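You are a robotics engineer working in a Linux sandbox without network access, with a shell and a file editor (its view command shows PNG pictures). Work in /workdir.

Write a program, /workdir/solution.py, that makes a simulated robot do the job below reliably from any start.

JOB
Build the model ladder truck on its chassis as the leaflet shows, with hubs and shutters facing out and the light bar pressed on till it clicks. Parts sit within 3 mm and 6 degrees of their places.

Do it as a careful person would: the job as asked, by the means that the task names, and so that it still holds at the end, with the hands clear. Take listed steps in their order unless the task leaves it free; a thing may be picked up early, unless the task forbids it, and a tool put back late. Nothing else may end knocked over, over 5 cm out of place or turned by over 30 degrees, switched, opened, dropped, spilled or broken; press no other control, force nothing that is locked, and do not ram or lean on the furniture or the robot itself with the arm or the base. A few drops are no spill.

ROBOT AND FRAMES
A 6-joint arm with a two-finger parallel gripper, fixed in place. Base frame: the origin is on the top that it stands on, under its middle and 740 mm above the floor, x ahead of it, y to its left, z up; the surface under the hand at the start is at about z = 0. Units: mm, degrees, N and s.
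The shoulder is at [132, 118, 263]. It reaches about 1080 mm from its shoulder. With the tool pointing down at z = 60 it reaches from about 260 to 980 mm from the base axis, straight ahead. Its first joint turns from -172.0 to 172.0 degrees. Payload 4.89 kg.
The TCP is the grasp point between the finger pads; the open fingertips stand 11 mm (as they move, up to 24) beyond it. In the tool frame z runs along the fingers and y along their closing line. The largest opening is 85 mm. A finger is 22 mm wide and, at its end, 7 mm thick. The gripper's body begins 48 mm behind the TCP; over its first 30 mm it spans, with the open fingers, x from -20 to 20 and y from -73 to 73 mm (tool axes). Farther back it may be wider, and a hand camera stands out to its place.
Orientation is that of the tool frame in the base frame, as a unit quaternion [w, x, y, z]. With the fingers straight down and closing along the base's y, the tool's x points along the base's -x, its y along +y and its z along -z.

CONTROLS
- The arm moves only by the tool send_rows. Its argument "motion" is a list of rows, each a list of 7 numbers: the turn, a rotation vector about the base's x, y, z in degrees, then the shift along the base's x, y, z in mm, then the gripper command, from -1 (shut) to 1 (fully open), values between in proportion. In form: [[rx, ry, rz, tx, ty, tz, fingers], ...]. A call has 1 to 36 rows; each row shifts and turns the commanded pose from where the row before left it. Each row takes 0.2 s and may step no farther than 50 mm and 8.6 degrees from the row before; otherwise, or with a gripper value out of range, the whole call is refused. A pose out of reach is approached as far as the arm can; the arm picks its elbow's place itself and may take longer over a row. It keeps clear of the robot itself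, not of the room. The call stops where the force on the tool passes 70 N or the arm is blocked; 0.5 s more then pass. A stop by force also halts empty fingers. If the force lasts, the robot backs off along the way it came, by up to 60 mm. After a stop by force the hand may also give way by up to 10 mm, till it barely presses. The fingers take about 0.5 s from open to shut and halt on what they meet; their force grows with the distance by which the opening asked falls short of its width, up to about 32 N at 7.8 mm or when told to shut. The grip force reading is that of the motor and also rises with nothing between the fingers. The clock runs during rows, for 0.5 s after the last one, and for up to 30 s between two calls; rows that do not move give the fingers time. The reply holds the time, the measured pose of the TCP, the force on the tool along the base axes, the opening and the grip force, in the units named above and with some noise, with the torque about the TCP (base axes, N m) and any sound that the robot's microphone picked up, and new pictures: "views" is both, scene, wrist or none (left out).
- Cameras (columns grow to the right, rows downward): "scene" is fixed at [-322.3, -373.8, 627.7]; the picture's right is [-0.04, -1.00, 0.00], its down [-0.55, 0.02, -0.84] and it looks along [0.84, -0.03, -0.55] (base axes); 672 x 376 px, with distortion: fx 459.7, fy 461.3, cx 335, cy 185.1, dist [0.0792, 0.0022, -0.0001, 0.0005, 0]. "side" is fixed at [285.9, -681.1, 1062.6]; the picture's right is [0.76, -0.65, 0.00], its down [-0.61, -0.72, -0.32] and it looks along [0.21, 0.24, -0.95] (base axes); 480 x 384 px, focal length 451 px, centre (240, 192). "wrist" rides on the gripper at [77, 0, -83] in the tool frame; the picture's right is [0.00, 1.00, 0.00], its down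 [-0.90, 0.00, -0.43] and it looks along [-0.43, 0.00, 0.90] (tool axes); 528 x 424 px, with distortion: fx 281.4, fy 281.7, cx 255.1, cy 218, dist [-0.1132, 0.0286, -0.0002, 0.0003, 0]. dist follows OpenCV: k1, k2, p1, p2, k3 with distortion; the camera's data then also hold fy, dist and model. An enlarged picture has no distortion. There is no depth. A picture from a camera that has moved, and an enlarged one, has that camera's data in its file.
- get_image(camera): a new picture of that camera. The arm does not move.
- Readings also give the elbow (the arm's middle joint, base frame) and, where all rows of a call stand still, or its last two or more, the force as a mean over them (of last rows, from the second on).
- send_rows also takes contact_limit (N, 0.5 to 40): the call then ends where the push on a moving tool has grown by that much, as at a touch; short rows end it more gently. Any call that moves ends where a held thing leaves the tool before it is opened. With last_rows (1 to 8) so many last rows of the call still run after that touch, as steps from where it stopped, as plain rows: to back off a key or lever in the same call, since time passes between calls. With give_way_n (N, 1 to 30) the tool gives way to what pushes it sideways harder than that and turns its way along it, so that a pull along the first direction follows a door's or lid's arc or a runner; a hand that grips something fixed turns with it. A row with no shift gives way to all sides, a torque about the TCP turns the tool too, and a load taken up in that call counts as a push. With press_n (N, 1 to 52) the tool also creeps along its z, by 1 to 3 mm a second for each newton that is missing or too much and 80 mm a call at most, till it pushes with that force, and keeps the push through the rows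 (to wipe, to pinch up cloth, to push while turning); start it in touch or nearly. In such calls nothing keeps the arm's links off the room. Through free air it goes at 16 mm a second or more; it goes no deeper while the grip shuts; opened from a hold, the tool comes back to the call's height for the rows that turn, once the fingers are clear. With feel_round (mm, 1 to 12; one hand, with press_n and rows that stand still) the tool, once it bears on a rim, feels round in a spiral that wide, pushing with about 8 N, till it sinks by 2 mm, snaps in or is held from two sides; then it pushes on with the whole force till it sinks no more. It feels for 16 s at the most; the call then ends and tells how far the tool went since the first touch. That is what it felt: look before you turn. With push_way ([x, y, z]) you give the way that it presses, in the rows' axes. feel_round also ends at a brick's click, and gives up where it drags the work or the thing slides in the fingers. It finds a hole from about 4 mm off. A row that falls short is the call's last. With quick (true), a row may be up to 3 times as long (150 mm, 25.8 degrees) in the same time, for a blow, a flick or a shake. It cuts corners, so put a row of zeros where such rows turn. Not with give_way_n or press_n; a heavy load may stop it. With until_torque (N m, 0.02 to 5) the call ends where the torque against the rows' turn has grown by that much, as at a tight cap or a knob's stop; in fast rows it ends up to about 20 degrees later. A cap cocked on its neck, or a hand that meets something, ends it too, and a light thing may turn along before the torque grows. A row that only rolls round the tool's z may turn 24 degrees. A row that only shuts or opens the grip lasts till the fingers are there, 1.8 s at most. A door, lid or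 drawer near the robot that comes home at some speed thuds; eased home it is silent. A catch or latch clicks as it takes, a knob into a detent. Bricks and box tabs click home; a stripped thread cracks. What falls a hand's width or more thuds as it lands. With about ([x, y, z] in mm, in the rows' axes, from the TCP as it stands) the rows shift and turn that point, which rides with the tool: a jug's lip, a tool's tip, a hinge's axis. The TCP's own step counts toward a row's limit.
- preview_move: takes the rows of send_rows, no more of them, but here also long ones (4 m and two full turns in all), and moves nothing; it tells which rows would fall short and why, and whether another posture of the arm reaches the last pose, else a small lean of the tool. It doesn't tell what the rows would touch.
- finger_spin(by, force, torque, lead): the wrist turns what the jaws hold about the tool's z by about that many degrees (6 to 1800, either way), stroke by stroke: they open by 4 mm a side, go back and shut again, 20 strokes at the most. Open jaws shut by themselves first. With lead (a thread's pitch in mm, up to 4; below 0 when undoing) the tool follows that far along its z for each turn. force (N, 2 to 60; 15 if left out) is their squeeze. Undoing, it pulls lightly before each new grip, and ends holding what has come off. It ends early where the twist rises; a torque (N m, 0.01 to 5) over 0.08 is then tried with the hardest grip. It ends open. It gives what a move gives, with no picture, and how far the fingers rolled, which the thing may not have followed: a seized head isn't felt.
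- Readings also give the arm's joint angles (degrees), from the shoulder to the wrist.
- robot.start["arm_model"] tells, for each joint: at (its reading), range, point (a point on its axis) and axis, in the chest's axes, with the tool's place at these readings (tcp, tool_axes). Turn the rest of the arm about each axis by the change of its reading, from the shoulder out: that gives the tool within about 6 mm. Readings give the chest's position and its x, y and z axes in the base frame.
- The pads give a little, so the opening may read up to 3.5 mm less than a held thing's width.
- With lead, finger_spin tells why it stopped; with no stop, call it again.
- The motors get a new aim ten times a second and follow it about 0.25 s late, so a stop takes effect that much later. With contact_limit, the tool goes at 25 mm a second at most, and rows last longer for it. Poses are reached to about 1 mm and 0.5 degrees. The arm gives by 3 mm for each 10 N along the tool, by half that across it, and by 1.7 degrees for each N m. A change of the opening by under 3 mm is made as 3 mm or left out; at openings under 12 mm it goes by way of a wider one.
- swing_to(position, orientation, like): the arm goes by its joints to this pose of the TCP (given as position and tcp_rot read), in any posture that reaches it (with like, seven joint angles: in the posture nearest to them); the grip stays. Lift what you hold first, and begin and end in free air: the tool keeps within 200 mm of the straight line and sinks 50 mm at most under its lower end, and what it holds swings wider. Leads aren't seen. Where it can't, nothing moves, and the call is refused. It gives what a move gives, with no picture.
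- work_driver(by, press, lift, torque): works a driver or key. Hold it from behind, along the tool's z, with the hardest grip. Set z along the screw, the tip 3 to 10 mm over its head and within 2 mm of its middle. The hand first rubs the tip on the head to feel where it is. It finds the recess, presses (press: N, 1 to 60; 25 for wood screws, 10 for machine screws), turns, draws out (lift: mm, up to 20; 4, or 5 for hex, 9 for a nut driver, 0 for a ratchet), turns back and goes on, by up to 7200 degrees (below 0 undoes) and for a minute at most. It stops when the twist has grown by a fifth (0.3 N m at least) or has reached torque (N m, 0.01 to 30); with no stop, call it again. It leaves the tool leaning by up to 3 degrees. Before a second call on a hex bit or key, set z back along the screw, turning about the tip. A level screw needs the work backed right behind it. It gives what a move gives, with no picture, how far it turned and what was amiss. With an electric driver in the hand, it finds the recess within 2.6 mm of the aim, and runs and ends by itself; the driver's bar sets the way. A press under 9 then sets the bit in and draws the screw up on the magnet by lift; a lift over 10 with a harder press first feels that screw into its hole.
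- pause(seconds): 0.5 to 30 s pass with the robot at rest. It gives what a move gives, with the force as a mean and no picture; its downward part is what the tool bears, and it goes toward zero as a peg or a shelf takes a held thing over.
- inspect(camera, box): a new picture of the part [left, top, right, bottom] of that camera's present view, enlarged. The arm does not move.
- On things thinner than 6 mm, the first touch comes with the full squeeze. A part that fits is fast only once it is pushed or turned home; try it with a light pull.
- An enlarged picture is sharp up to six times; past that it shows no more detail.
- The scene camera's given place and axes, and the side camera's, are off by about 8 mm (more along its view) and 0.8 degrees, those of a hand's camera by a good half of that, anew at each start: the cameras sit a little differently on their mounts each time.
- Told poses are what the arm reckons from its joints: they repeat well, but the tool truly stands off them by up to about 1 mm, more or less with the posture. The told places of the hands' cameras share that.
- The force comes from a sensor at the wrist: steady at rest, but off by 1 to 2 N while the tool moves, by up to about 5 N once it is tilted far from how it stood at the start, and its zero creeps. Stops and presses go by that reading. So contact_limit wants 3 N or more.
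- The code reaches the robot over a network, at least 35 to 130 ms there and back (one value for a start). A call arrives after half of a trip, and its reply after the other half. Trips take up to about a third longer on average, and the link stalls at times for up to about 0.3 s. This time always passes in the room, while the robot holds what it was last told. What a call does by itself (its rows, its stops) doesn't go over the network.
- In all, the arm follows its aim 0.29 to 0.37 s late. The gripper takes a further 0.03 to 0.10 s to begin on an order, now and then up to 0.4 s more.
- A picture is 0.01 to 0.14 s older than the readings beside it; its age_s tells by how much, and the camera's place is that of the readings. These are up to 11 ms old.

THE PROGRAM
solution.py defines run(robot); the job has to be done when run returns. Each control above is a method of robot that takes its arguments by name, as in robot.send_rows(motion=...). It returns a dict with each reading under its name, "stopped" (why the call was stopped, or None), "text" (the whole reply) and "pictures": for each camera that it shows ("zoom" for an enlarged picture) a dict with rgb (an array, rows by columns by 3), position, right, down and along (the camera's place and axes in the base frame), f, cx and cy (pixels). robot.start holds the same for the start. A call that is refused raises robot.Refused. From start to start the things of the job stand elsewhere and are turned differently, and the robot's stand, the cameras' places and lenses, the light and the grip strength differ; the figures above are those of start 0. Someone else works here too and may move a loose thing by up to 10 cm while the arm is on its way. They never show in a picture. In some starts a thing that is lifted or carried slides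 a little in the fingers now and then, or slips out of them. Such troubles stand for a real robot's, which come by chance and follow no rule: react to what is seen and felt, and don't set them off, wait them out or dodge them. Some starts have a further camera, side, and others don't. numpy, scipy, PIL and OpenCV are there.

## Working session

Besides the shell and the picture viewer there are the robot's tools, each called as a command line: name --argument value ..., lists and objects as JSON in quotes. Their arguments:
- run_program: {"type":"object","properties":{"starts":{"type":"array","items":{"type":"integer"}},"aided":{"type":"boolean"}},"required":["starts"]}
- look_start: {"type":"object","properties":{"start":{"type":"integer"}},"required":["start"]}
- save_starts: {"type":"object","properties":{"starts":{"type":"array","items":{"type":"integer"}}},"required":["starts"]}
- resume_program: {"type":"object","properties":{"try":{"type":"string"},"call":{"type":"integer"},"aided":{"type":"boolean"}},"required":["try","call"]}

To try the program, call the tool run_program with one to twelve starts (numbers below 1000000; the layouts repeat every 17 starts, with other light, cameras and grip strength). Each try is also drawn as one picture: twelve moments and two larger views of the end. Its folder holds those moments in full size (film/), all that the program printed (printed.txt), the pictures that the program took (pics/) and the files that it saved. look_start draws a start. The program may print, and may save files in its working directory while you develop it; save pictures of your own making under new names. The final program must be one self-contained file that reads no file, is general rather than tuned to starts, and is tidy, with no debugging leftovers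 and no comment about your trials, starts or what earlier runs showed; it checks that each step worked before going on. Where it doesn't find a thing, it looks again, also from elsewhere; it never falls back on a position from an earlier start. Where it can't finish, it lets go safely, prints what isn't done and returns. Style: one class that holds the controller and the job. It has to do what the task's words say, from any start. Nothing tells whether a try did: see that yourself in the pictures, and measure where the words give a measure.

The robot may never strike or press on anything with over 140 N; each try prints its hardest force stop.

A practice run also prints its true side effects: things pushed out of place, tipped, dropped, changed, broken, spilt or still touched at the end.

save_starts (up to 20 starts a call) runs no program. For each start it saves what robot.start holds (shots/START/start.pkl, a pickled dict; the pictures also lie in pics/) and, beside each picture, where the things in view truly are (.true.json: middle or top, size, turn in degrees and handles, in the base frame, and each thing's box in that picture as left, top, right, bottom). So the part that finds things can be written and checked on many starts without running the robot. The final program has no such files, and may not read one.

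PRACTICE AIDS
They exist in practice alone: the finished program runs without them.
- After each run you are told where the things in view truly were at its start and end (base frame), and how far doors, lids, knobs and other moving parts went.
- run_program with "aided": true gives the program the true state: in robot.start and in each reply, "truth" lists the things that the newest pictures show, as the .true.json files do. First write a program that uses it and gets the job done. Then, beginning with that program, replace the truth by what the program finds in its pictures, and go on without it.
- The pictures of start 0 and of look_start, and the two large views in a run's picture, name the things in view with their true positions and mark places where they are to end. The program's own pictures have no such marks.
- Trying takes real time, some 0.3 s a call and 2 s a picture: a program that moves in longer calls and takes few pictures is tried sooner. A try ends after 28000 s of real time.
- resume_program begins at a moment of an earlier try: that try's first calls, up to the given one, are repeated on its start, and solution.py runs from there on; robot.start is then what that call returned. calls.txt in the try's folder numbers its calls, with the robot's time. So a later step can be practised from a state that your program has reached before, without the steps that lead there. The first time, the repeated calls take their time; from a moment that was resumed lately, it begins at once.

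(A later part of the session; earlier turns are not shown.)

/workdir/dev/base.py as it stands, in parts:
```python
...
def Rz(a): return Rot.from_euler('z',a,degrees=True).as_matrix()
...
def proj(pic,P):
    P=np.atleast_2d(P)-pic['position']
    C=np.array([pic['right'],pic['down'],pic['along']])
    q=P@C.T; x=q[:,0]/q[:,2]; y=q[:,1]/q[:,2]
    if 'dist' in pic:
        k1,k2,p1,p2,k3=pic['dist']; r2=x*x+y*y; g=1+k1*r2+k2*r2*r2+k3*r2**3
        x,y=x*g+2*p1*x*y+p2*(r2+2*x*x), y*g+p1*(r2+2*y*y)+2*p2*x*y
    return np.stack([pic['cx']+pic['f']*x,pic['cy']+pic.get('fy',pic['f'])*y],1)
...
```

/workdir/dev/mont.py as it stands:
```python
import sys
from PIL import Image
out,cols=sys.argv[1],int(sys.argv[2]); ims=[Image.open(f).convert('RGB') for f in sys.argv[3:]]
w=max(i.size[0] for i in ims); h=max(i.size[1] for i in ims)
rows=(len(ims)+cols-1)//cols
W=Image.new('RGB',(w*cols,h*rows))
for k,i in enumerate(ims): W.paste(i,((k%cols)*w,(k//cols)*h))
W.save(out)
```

View /workdir/pics/m_floor.png

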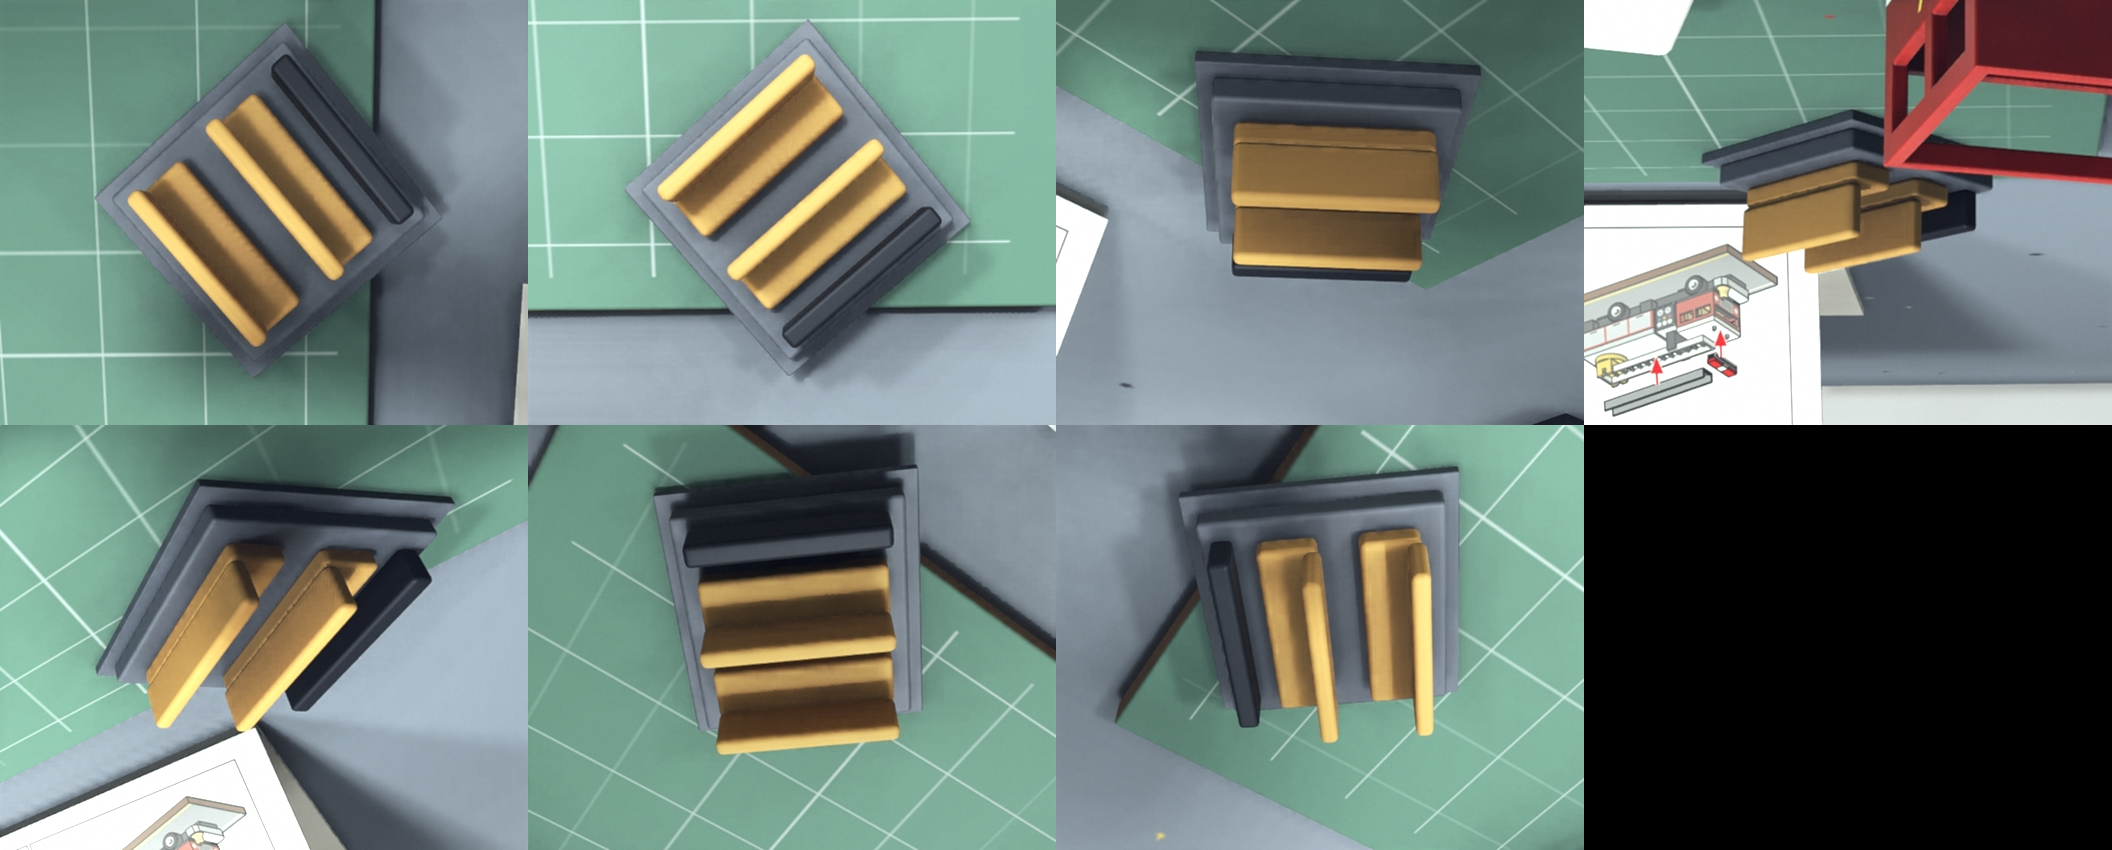

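View /workdir/pics/m_shell.png

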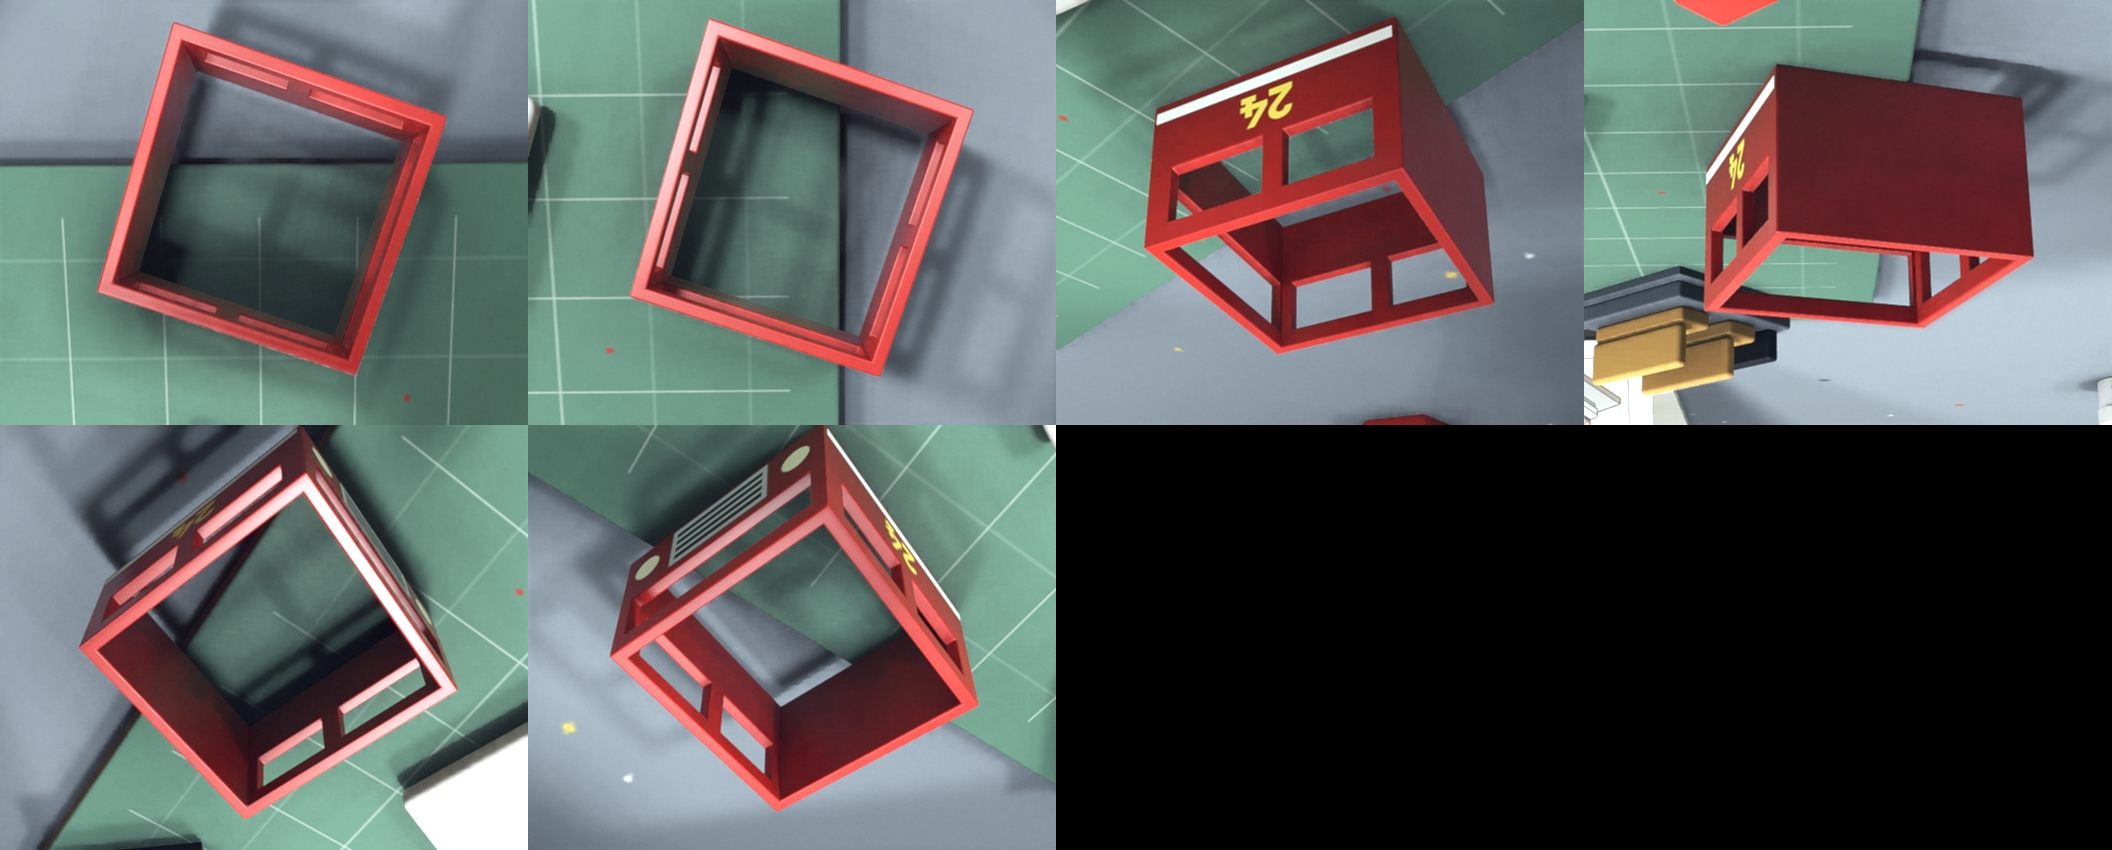

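```bash
cd /workdir/runs/006_start1; python3 ../../dev/mont.py ../../pics/m.png 4 bumper_0.png bumper_2.png bumper_3.png bumper_7.png roof_0.png roof_2.png roof_3.png roof_7.png house_0.png house_3.png house_4.png house_7.png;  python3 ../../dev/mont.py ../../pics/m2.png 4 rest_0.png rest_2.png rest_3.png rest_4.png pivot_0.png pivot_3.png pivot_4.png pivot_5.png bell_1.png bell_5.png bar_0.png bar_3.png
```

```text
(no output)
```

View /workdir/pics/m.png

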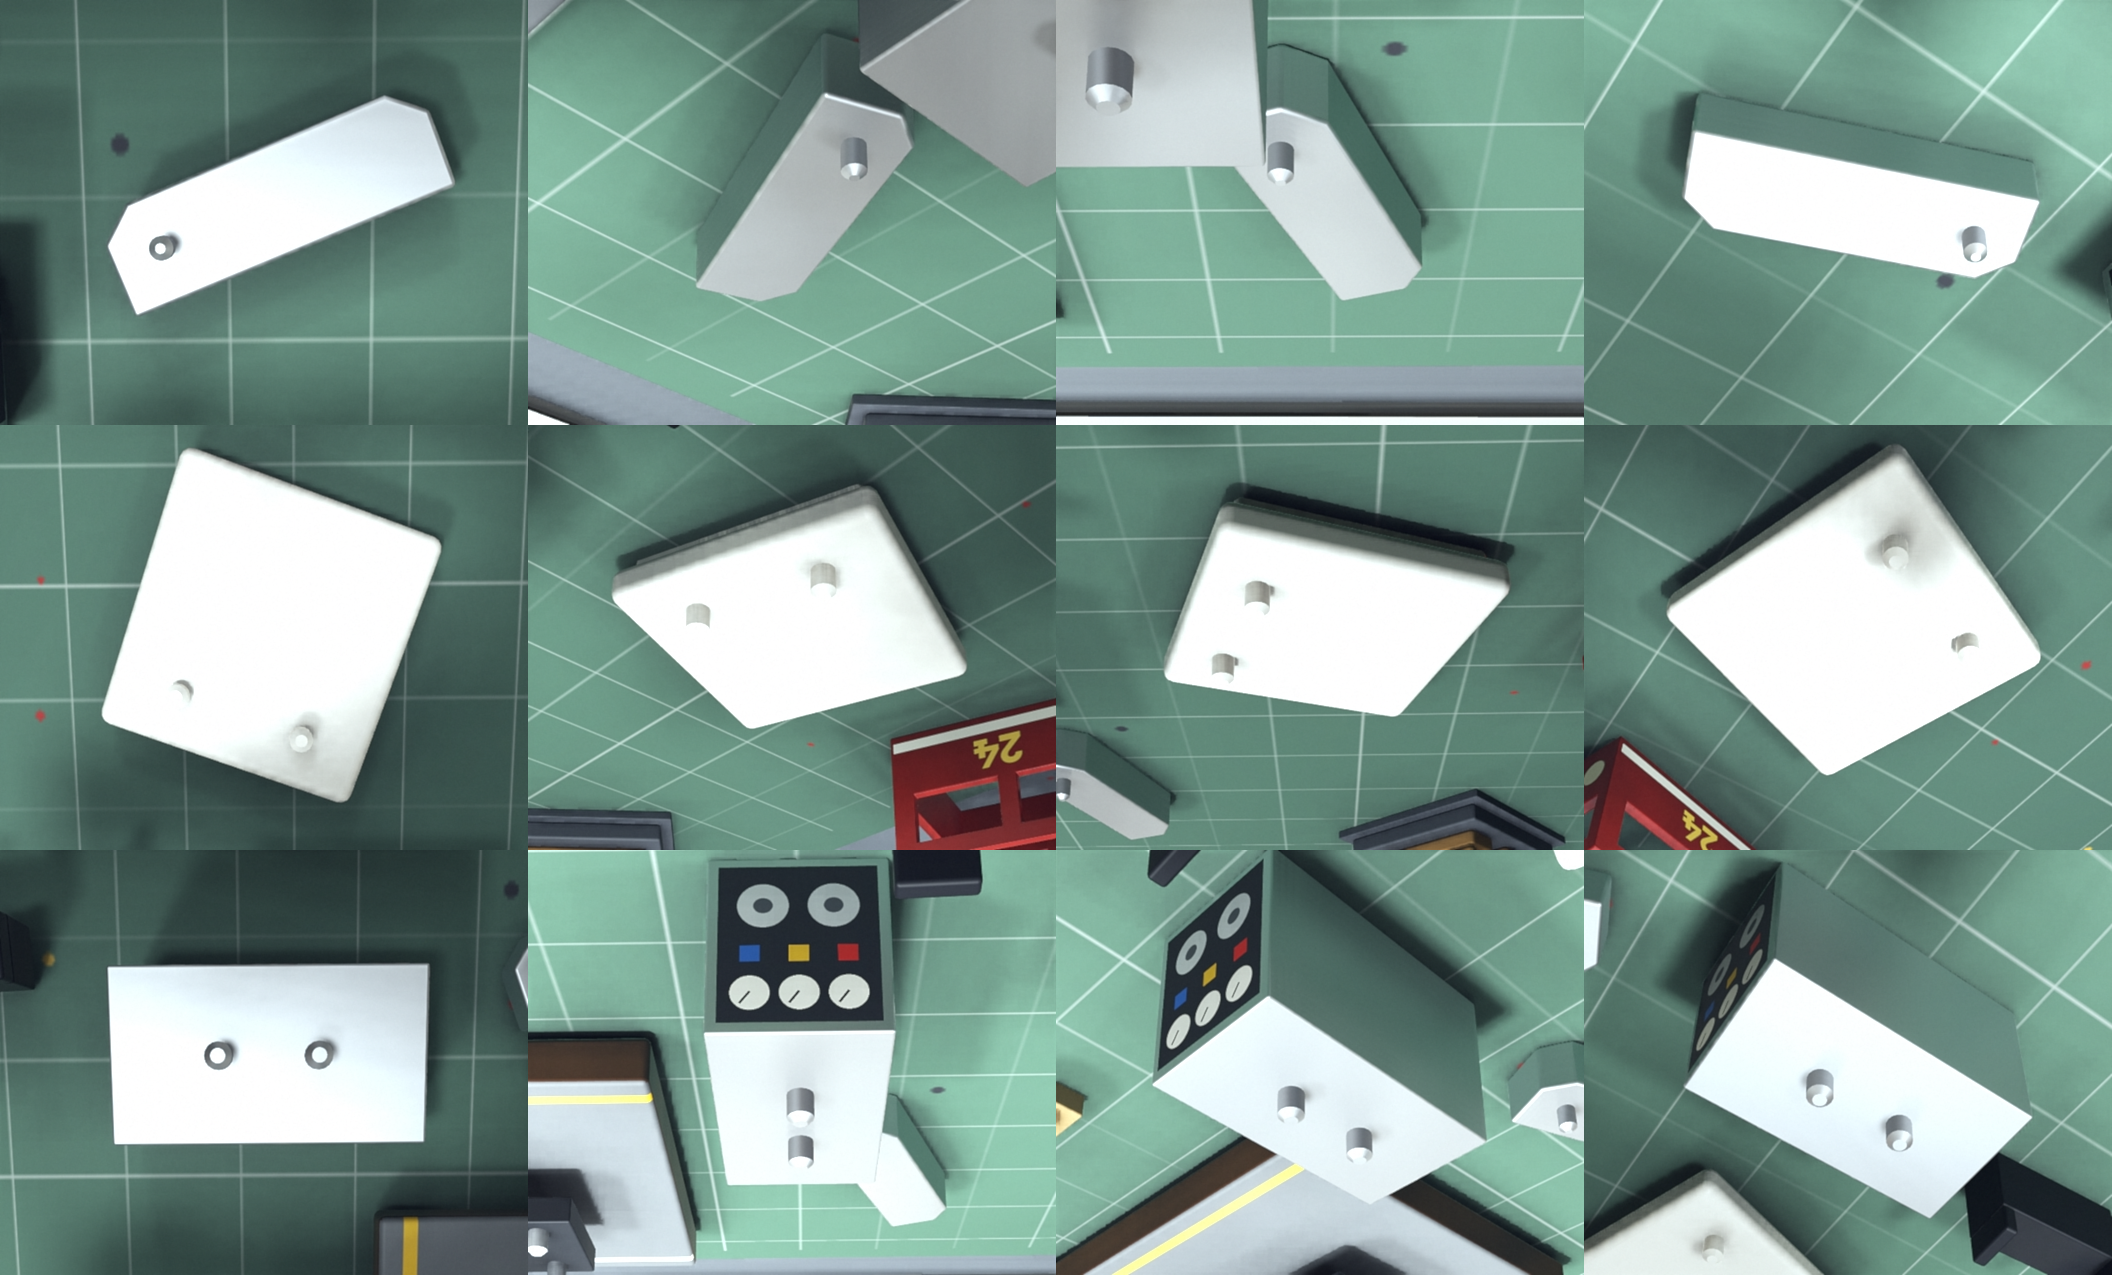

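View /workdir/pics/m2.png

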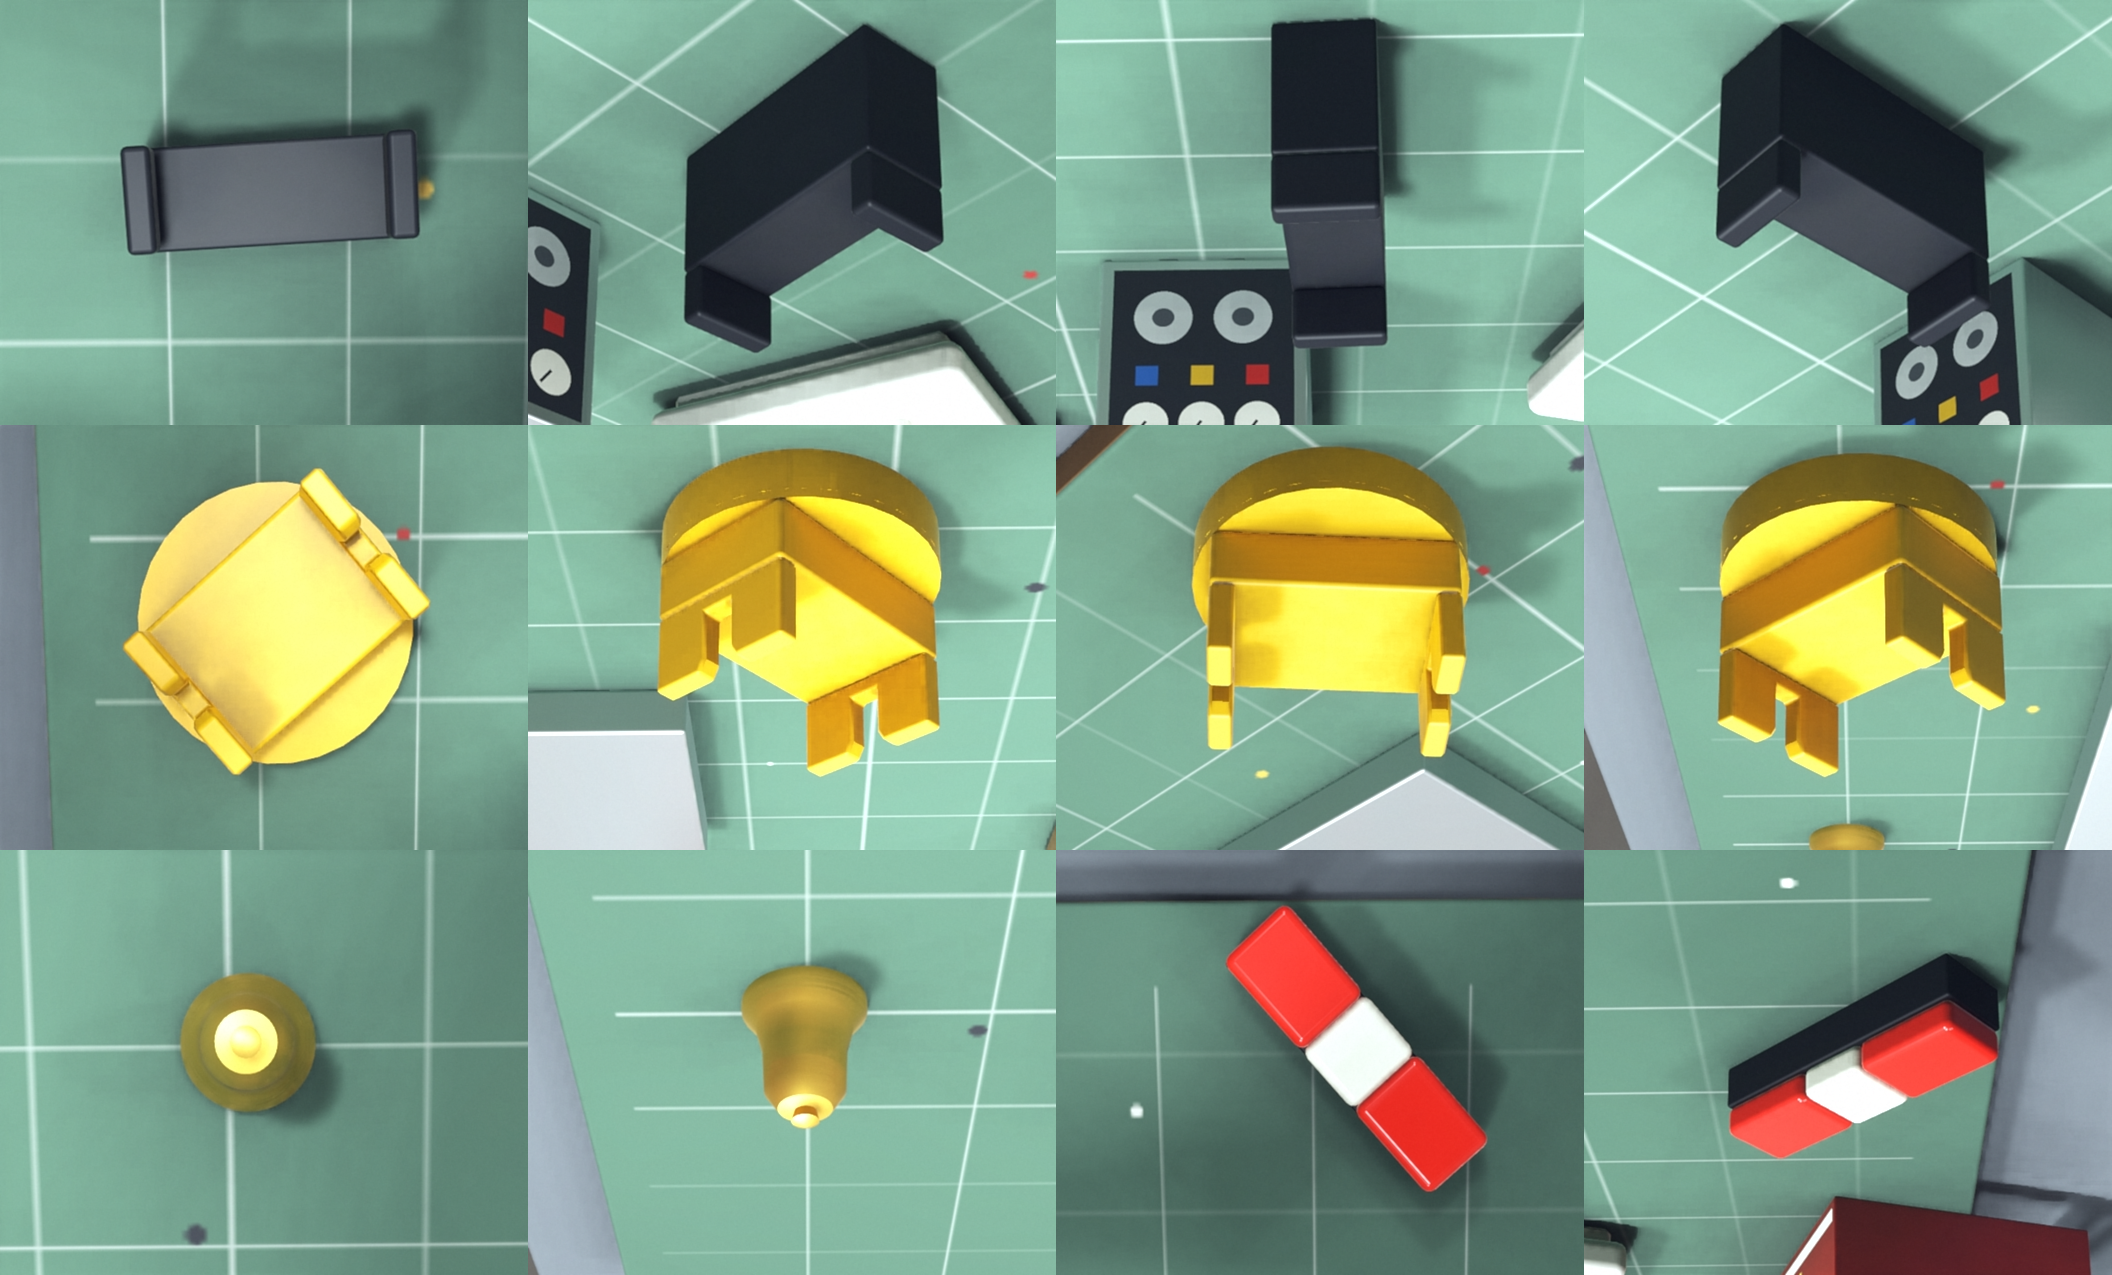

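```bash
cd /workdir/runs/006_start1; python3 ../../dev/mont.py ../../pics/m.png 4 w1_0.png w1_3.png w1_5.png w4_6.png ladA_1.png ladB_1.png ladA_4.png ladB_3.png upA_1.png upB_1.png upA_5.png upB_3.png;  python3 ../../dev/mont.py ../../pics/m2.png 4 deck_1.png deck_4.png locker_3.png locker_6.png tank_4.png tank_6.png ladA_5.png ladB_5.png
```

```text
(no output)
```

View /workdir/pics/m.png

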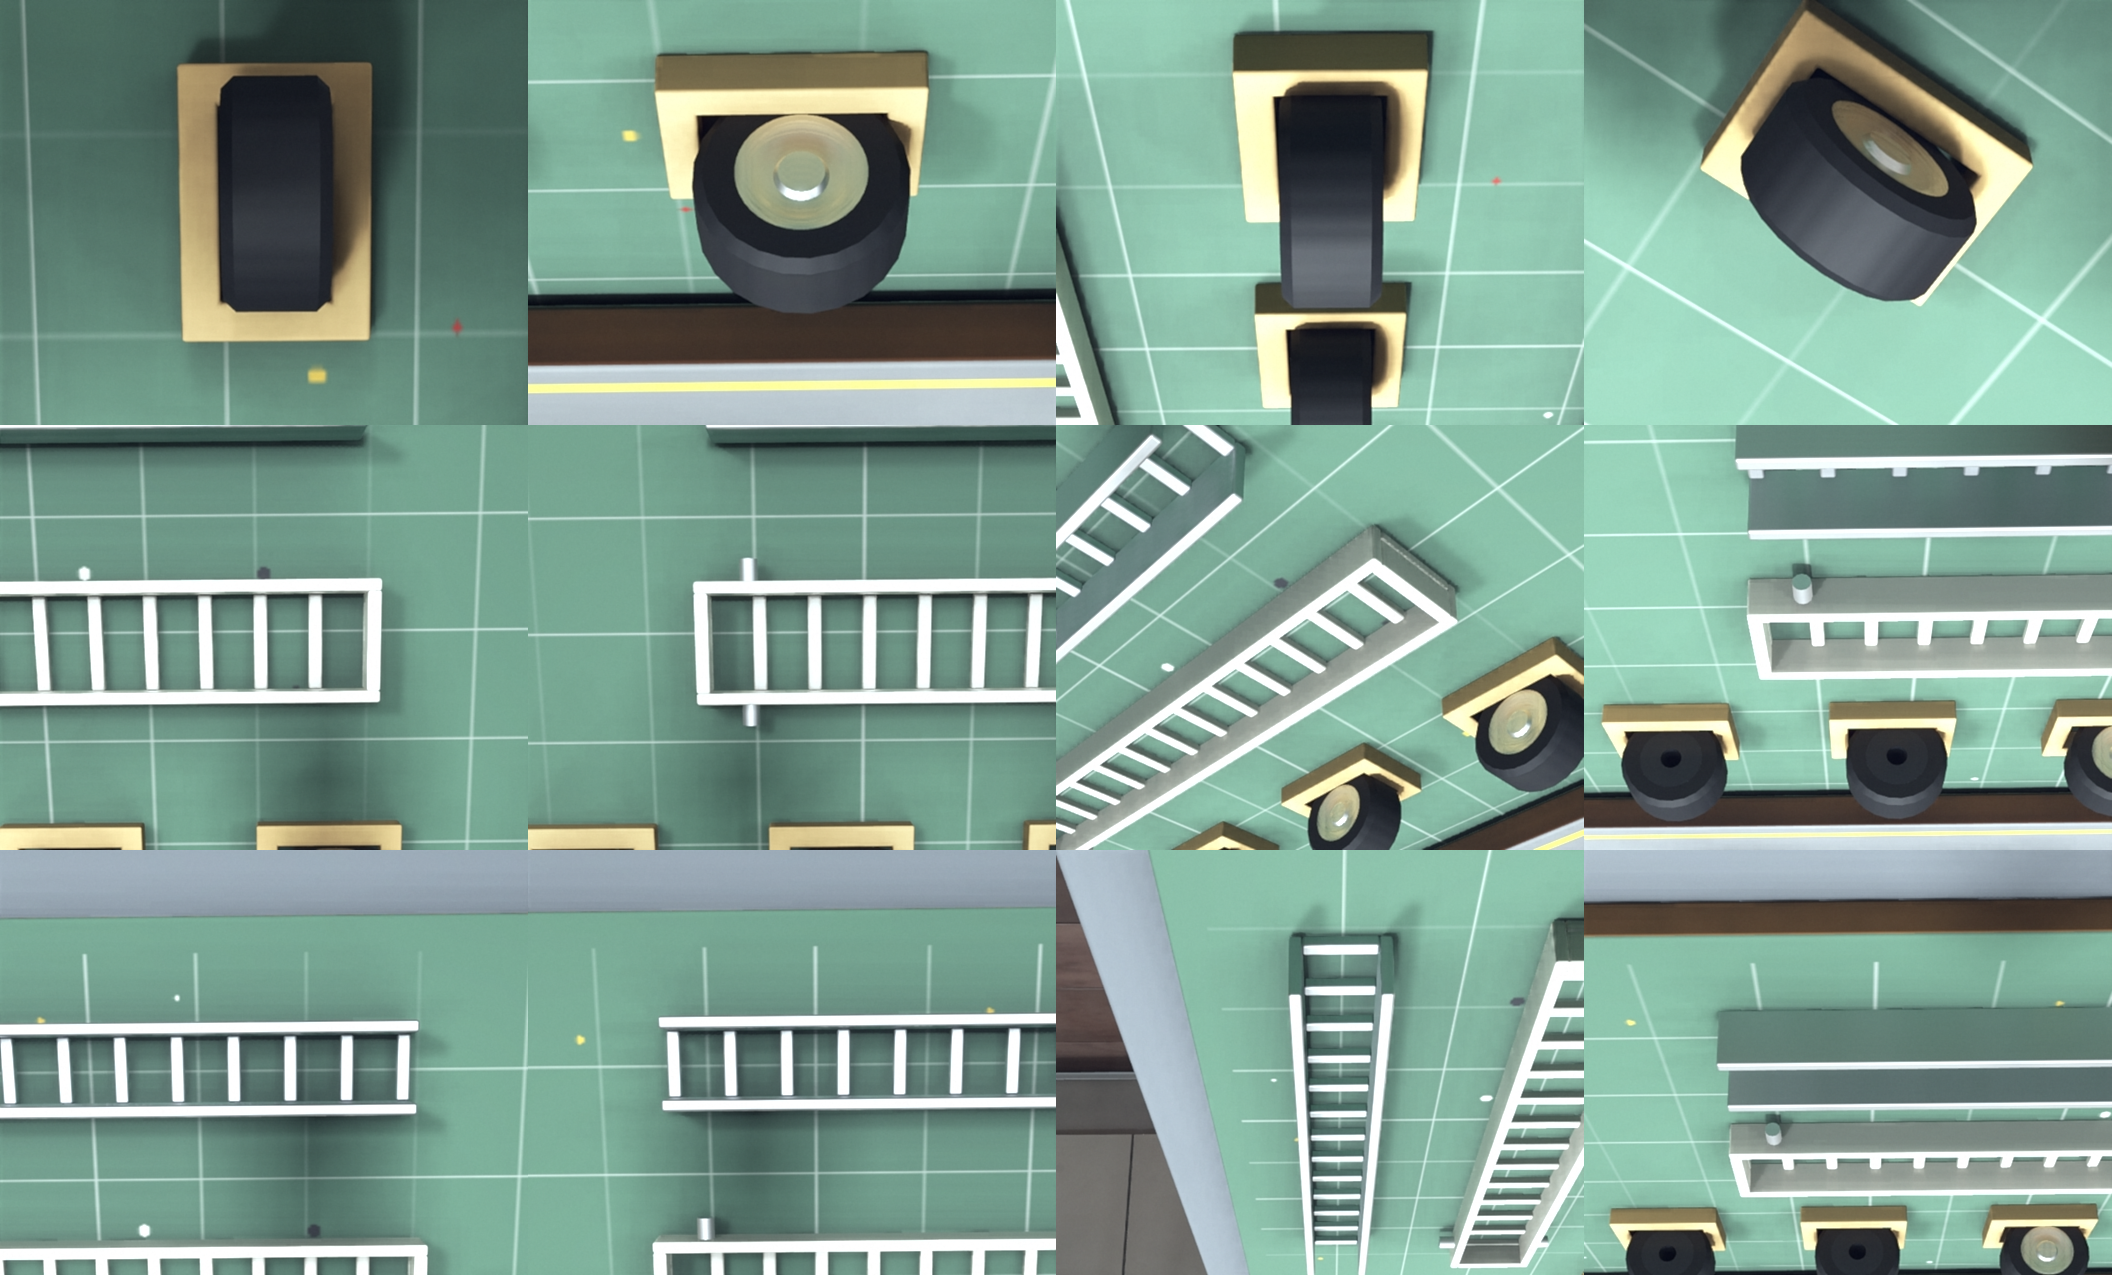

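View /workdir/pics/m2.png

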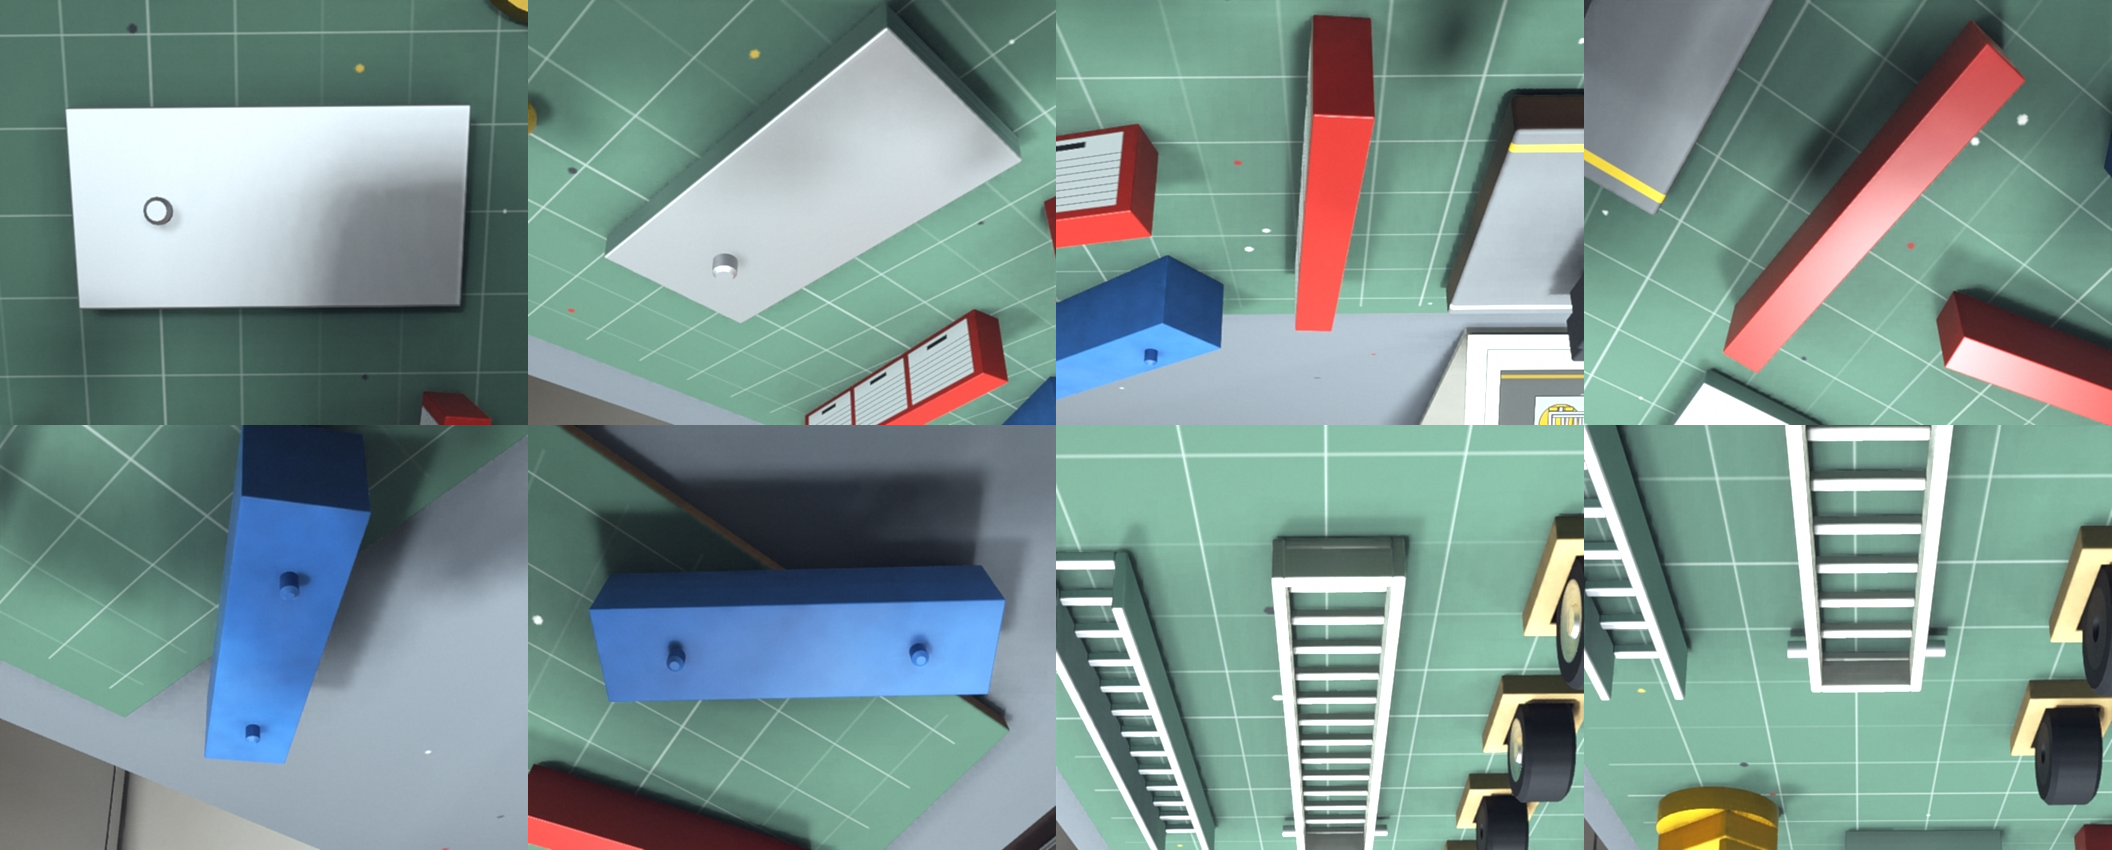

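```bash
cd /workdir && cat > dev/rect.py <<'EOF'
import sys; sys.path.insert(0,'/workdir/dev')
from base import *
def rect(pic,T,z,xr,yr,s,grid=10):
    xs=np.arange(xr[0],xr[1],1/s); ys=np.arange(yr[1],yr[0],-1/s)
    X,Y=np.meshgrid(xs,ys); P=np.stack([X.ravel(),Y.ravel(),np.full(X.size,z)],1)@T[:3,:3].T+T[:3,3]
    u=(proj(pic,P)-0.5).astype(np.float32).reshape(*X.shape,2)
    im=cv2.remap(pic['rgb'],u[...,0],u[...,1],cv2.INTER_CUBIC)[:,:,::-1].copy()
    for x in np.arange(np.ceil(xr[0]/grid)*grid,xr[1],grid):
        c=int(round((x-xr[0])*s)); im[:,c]=im[:,c]*0.6+np.array([255,0,255])*0.4; cv2.putText(im,str(int(x)),(c+1,10),0,0.33,(0,0,255))
    for y in np.arange(np.ceil(yr[0]/grid+1e-6)*grid,yr[1],grid):
        c=int(round((yr[1]-y)*s)); im[c,:]=im[c,:]*0.6+np.array([255,0,255])*0.4; cv2.putText(im,str(int(y)),(0,c-1),0,0.33,(0,0,255))
    return im
def Tm(x,y,z,yaw):
    T=np.eye(4); T[:3,:3]=Rz(yaw); T[:3,3]=x,y,z; return T
if __name__=='__main__':
    L=lambda n: pickle.load(open(f'/workdir/runs/005_start1/{n}.pkl','rb'))
    T=Tm(590,-358,9,-45)
    a=rect(L('c7'),T,44,(-150,150),(-60,60),5); b=rect(L('c2'),T,44,(-150,150),(-60,60),5)
    cv2.imwrite('/workdir/pics/r.png',np.vstack([a,b]))
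EOF
python3 dev/rect.py
```

```text
(no output)
```

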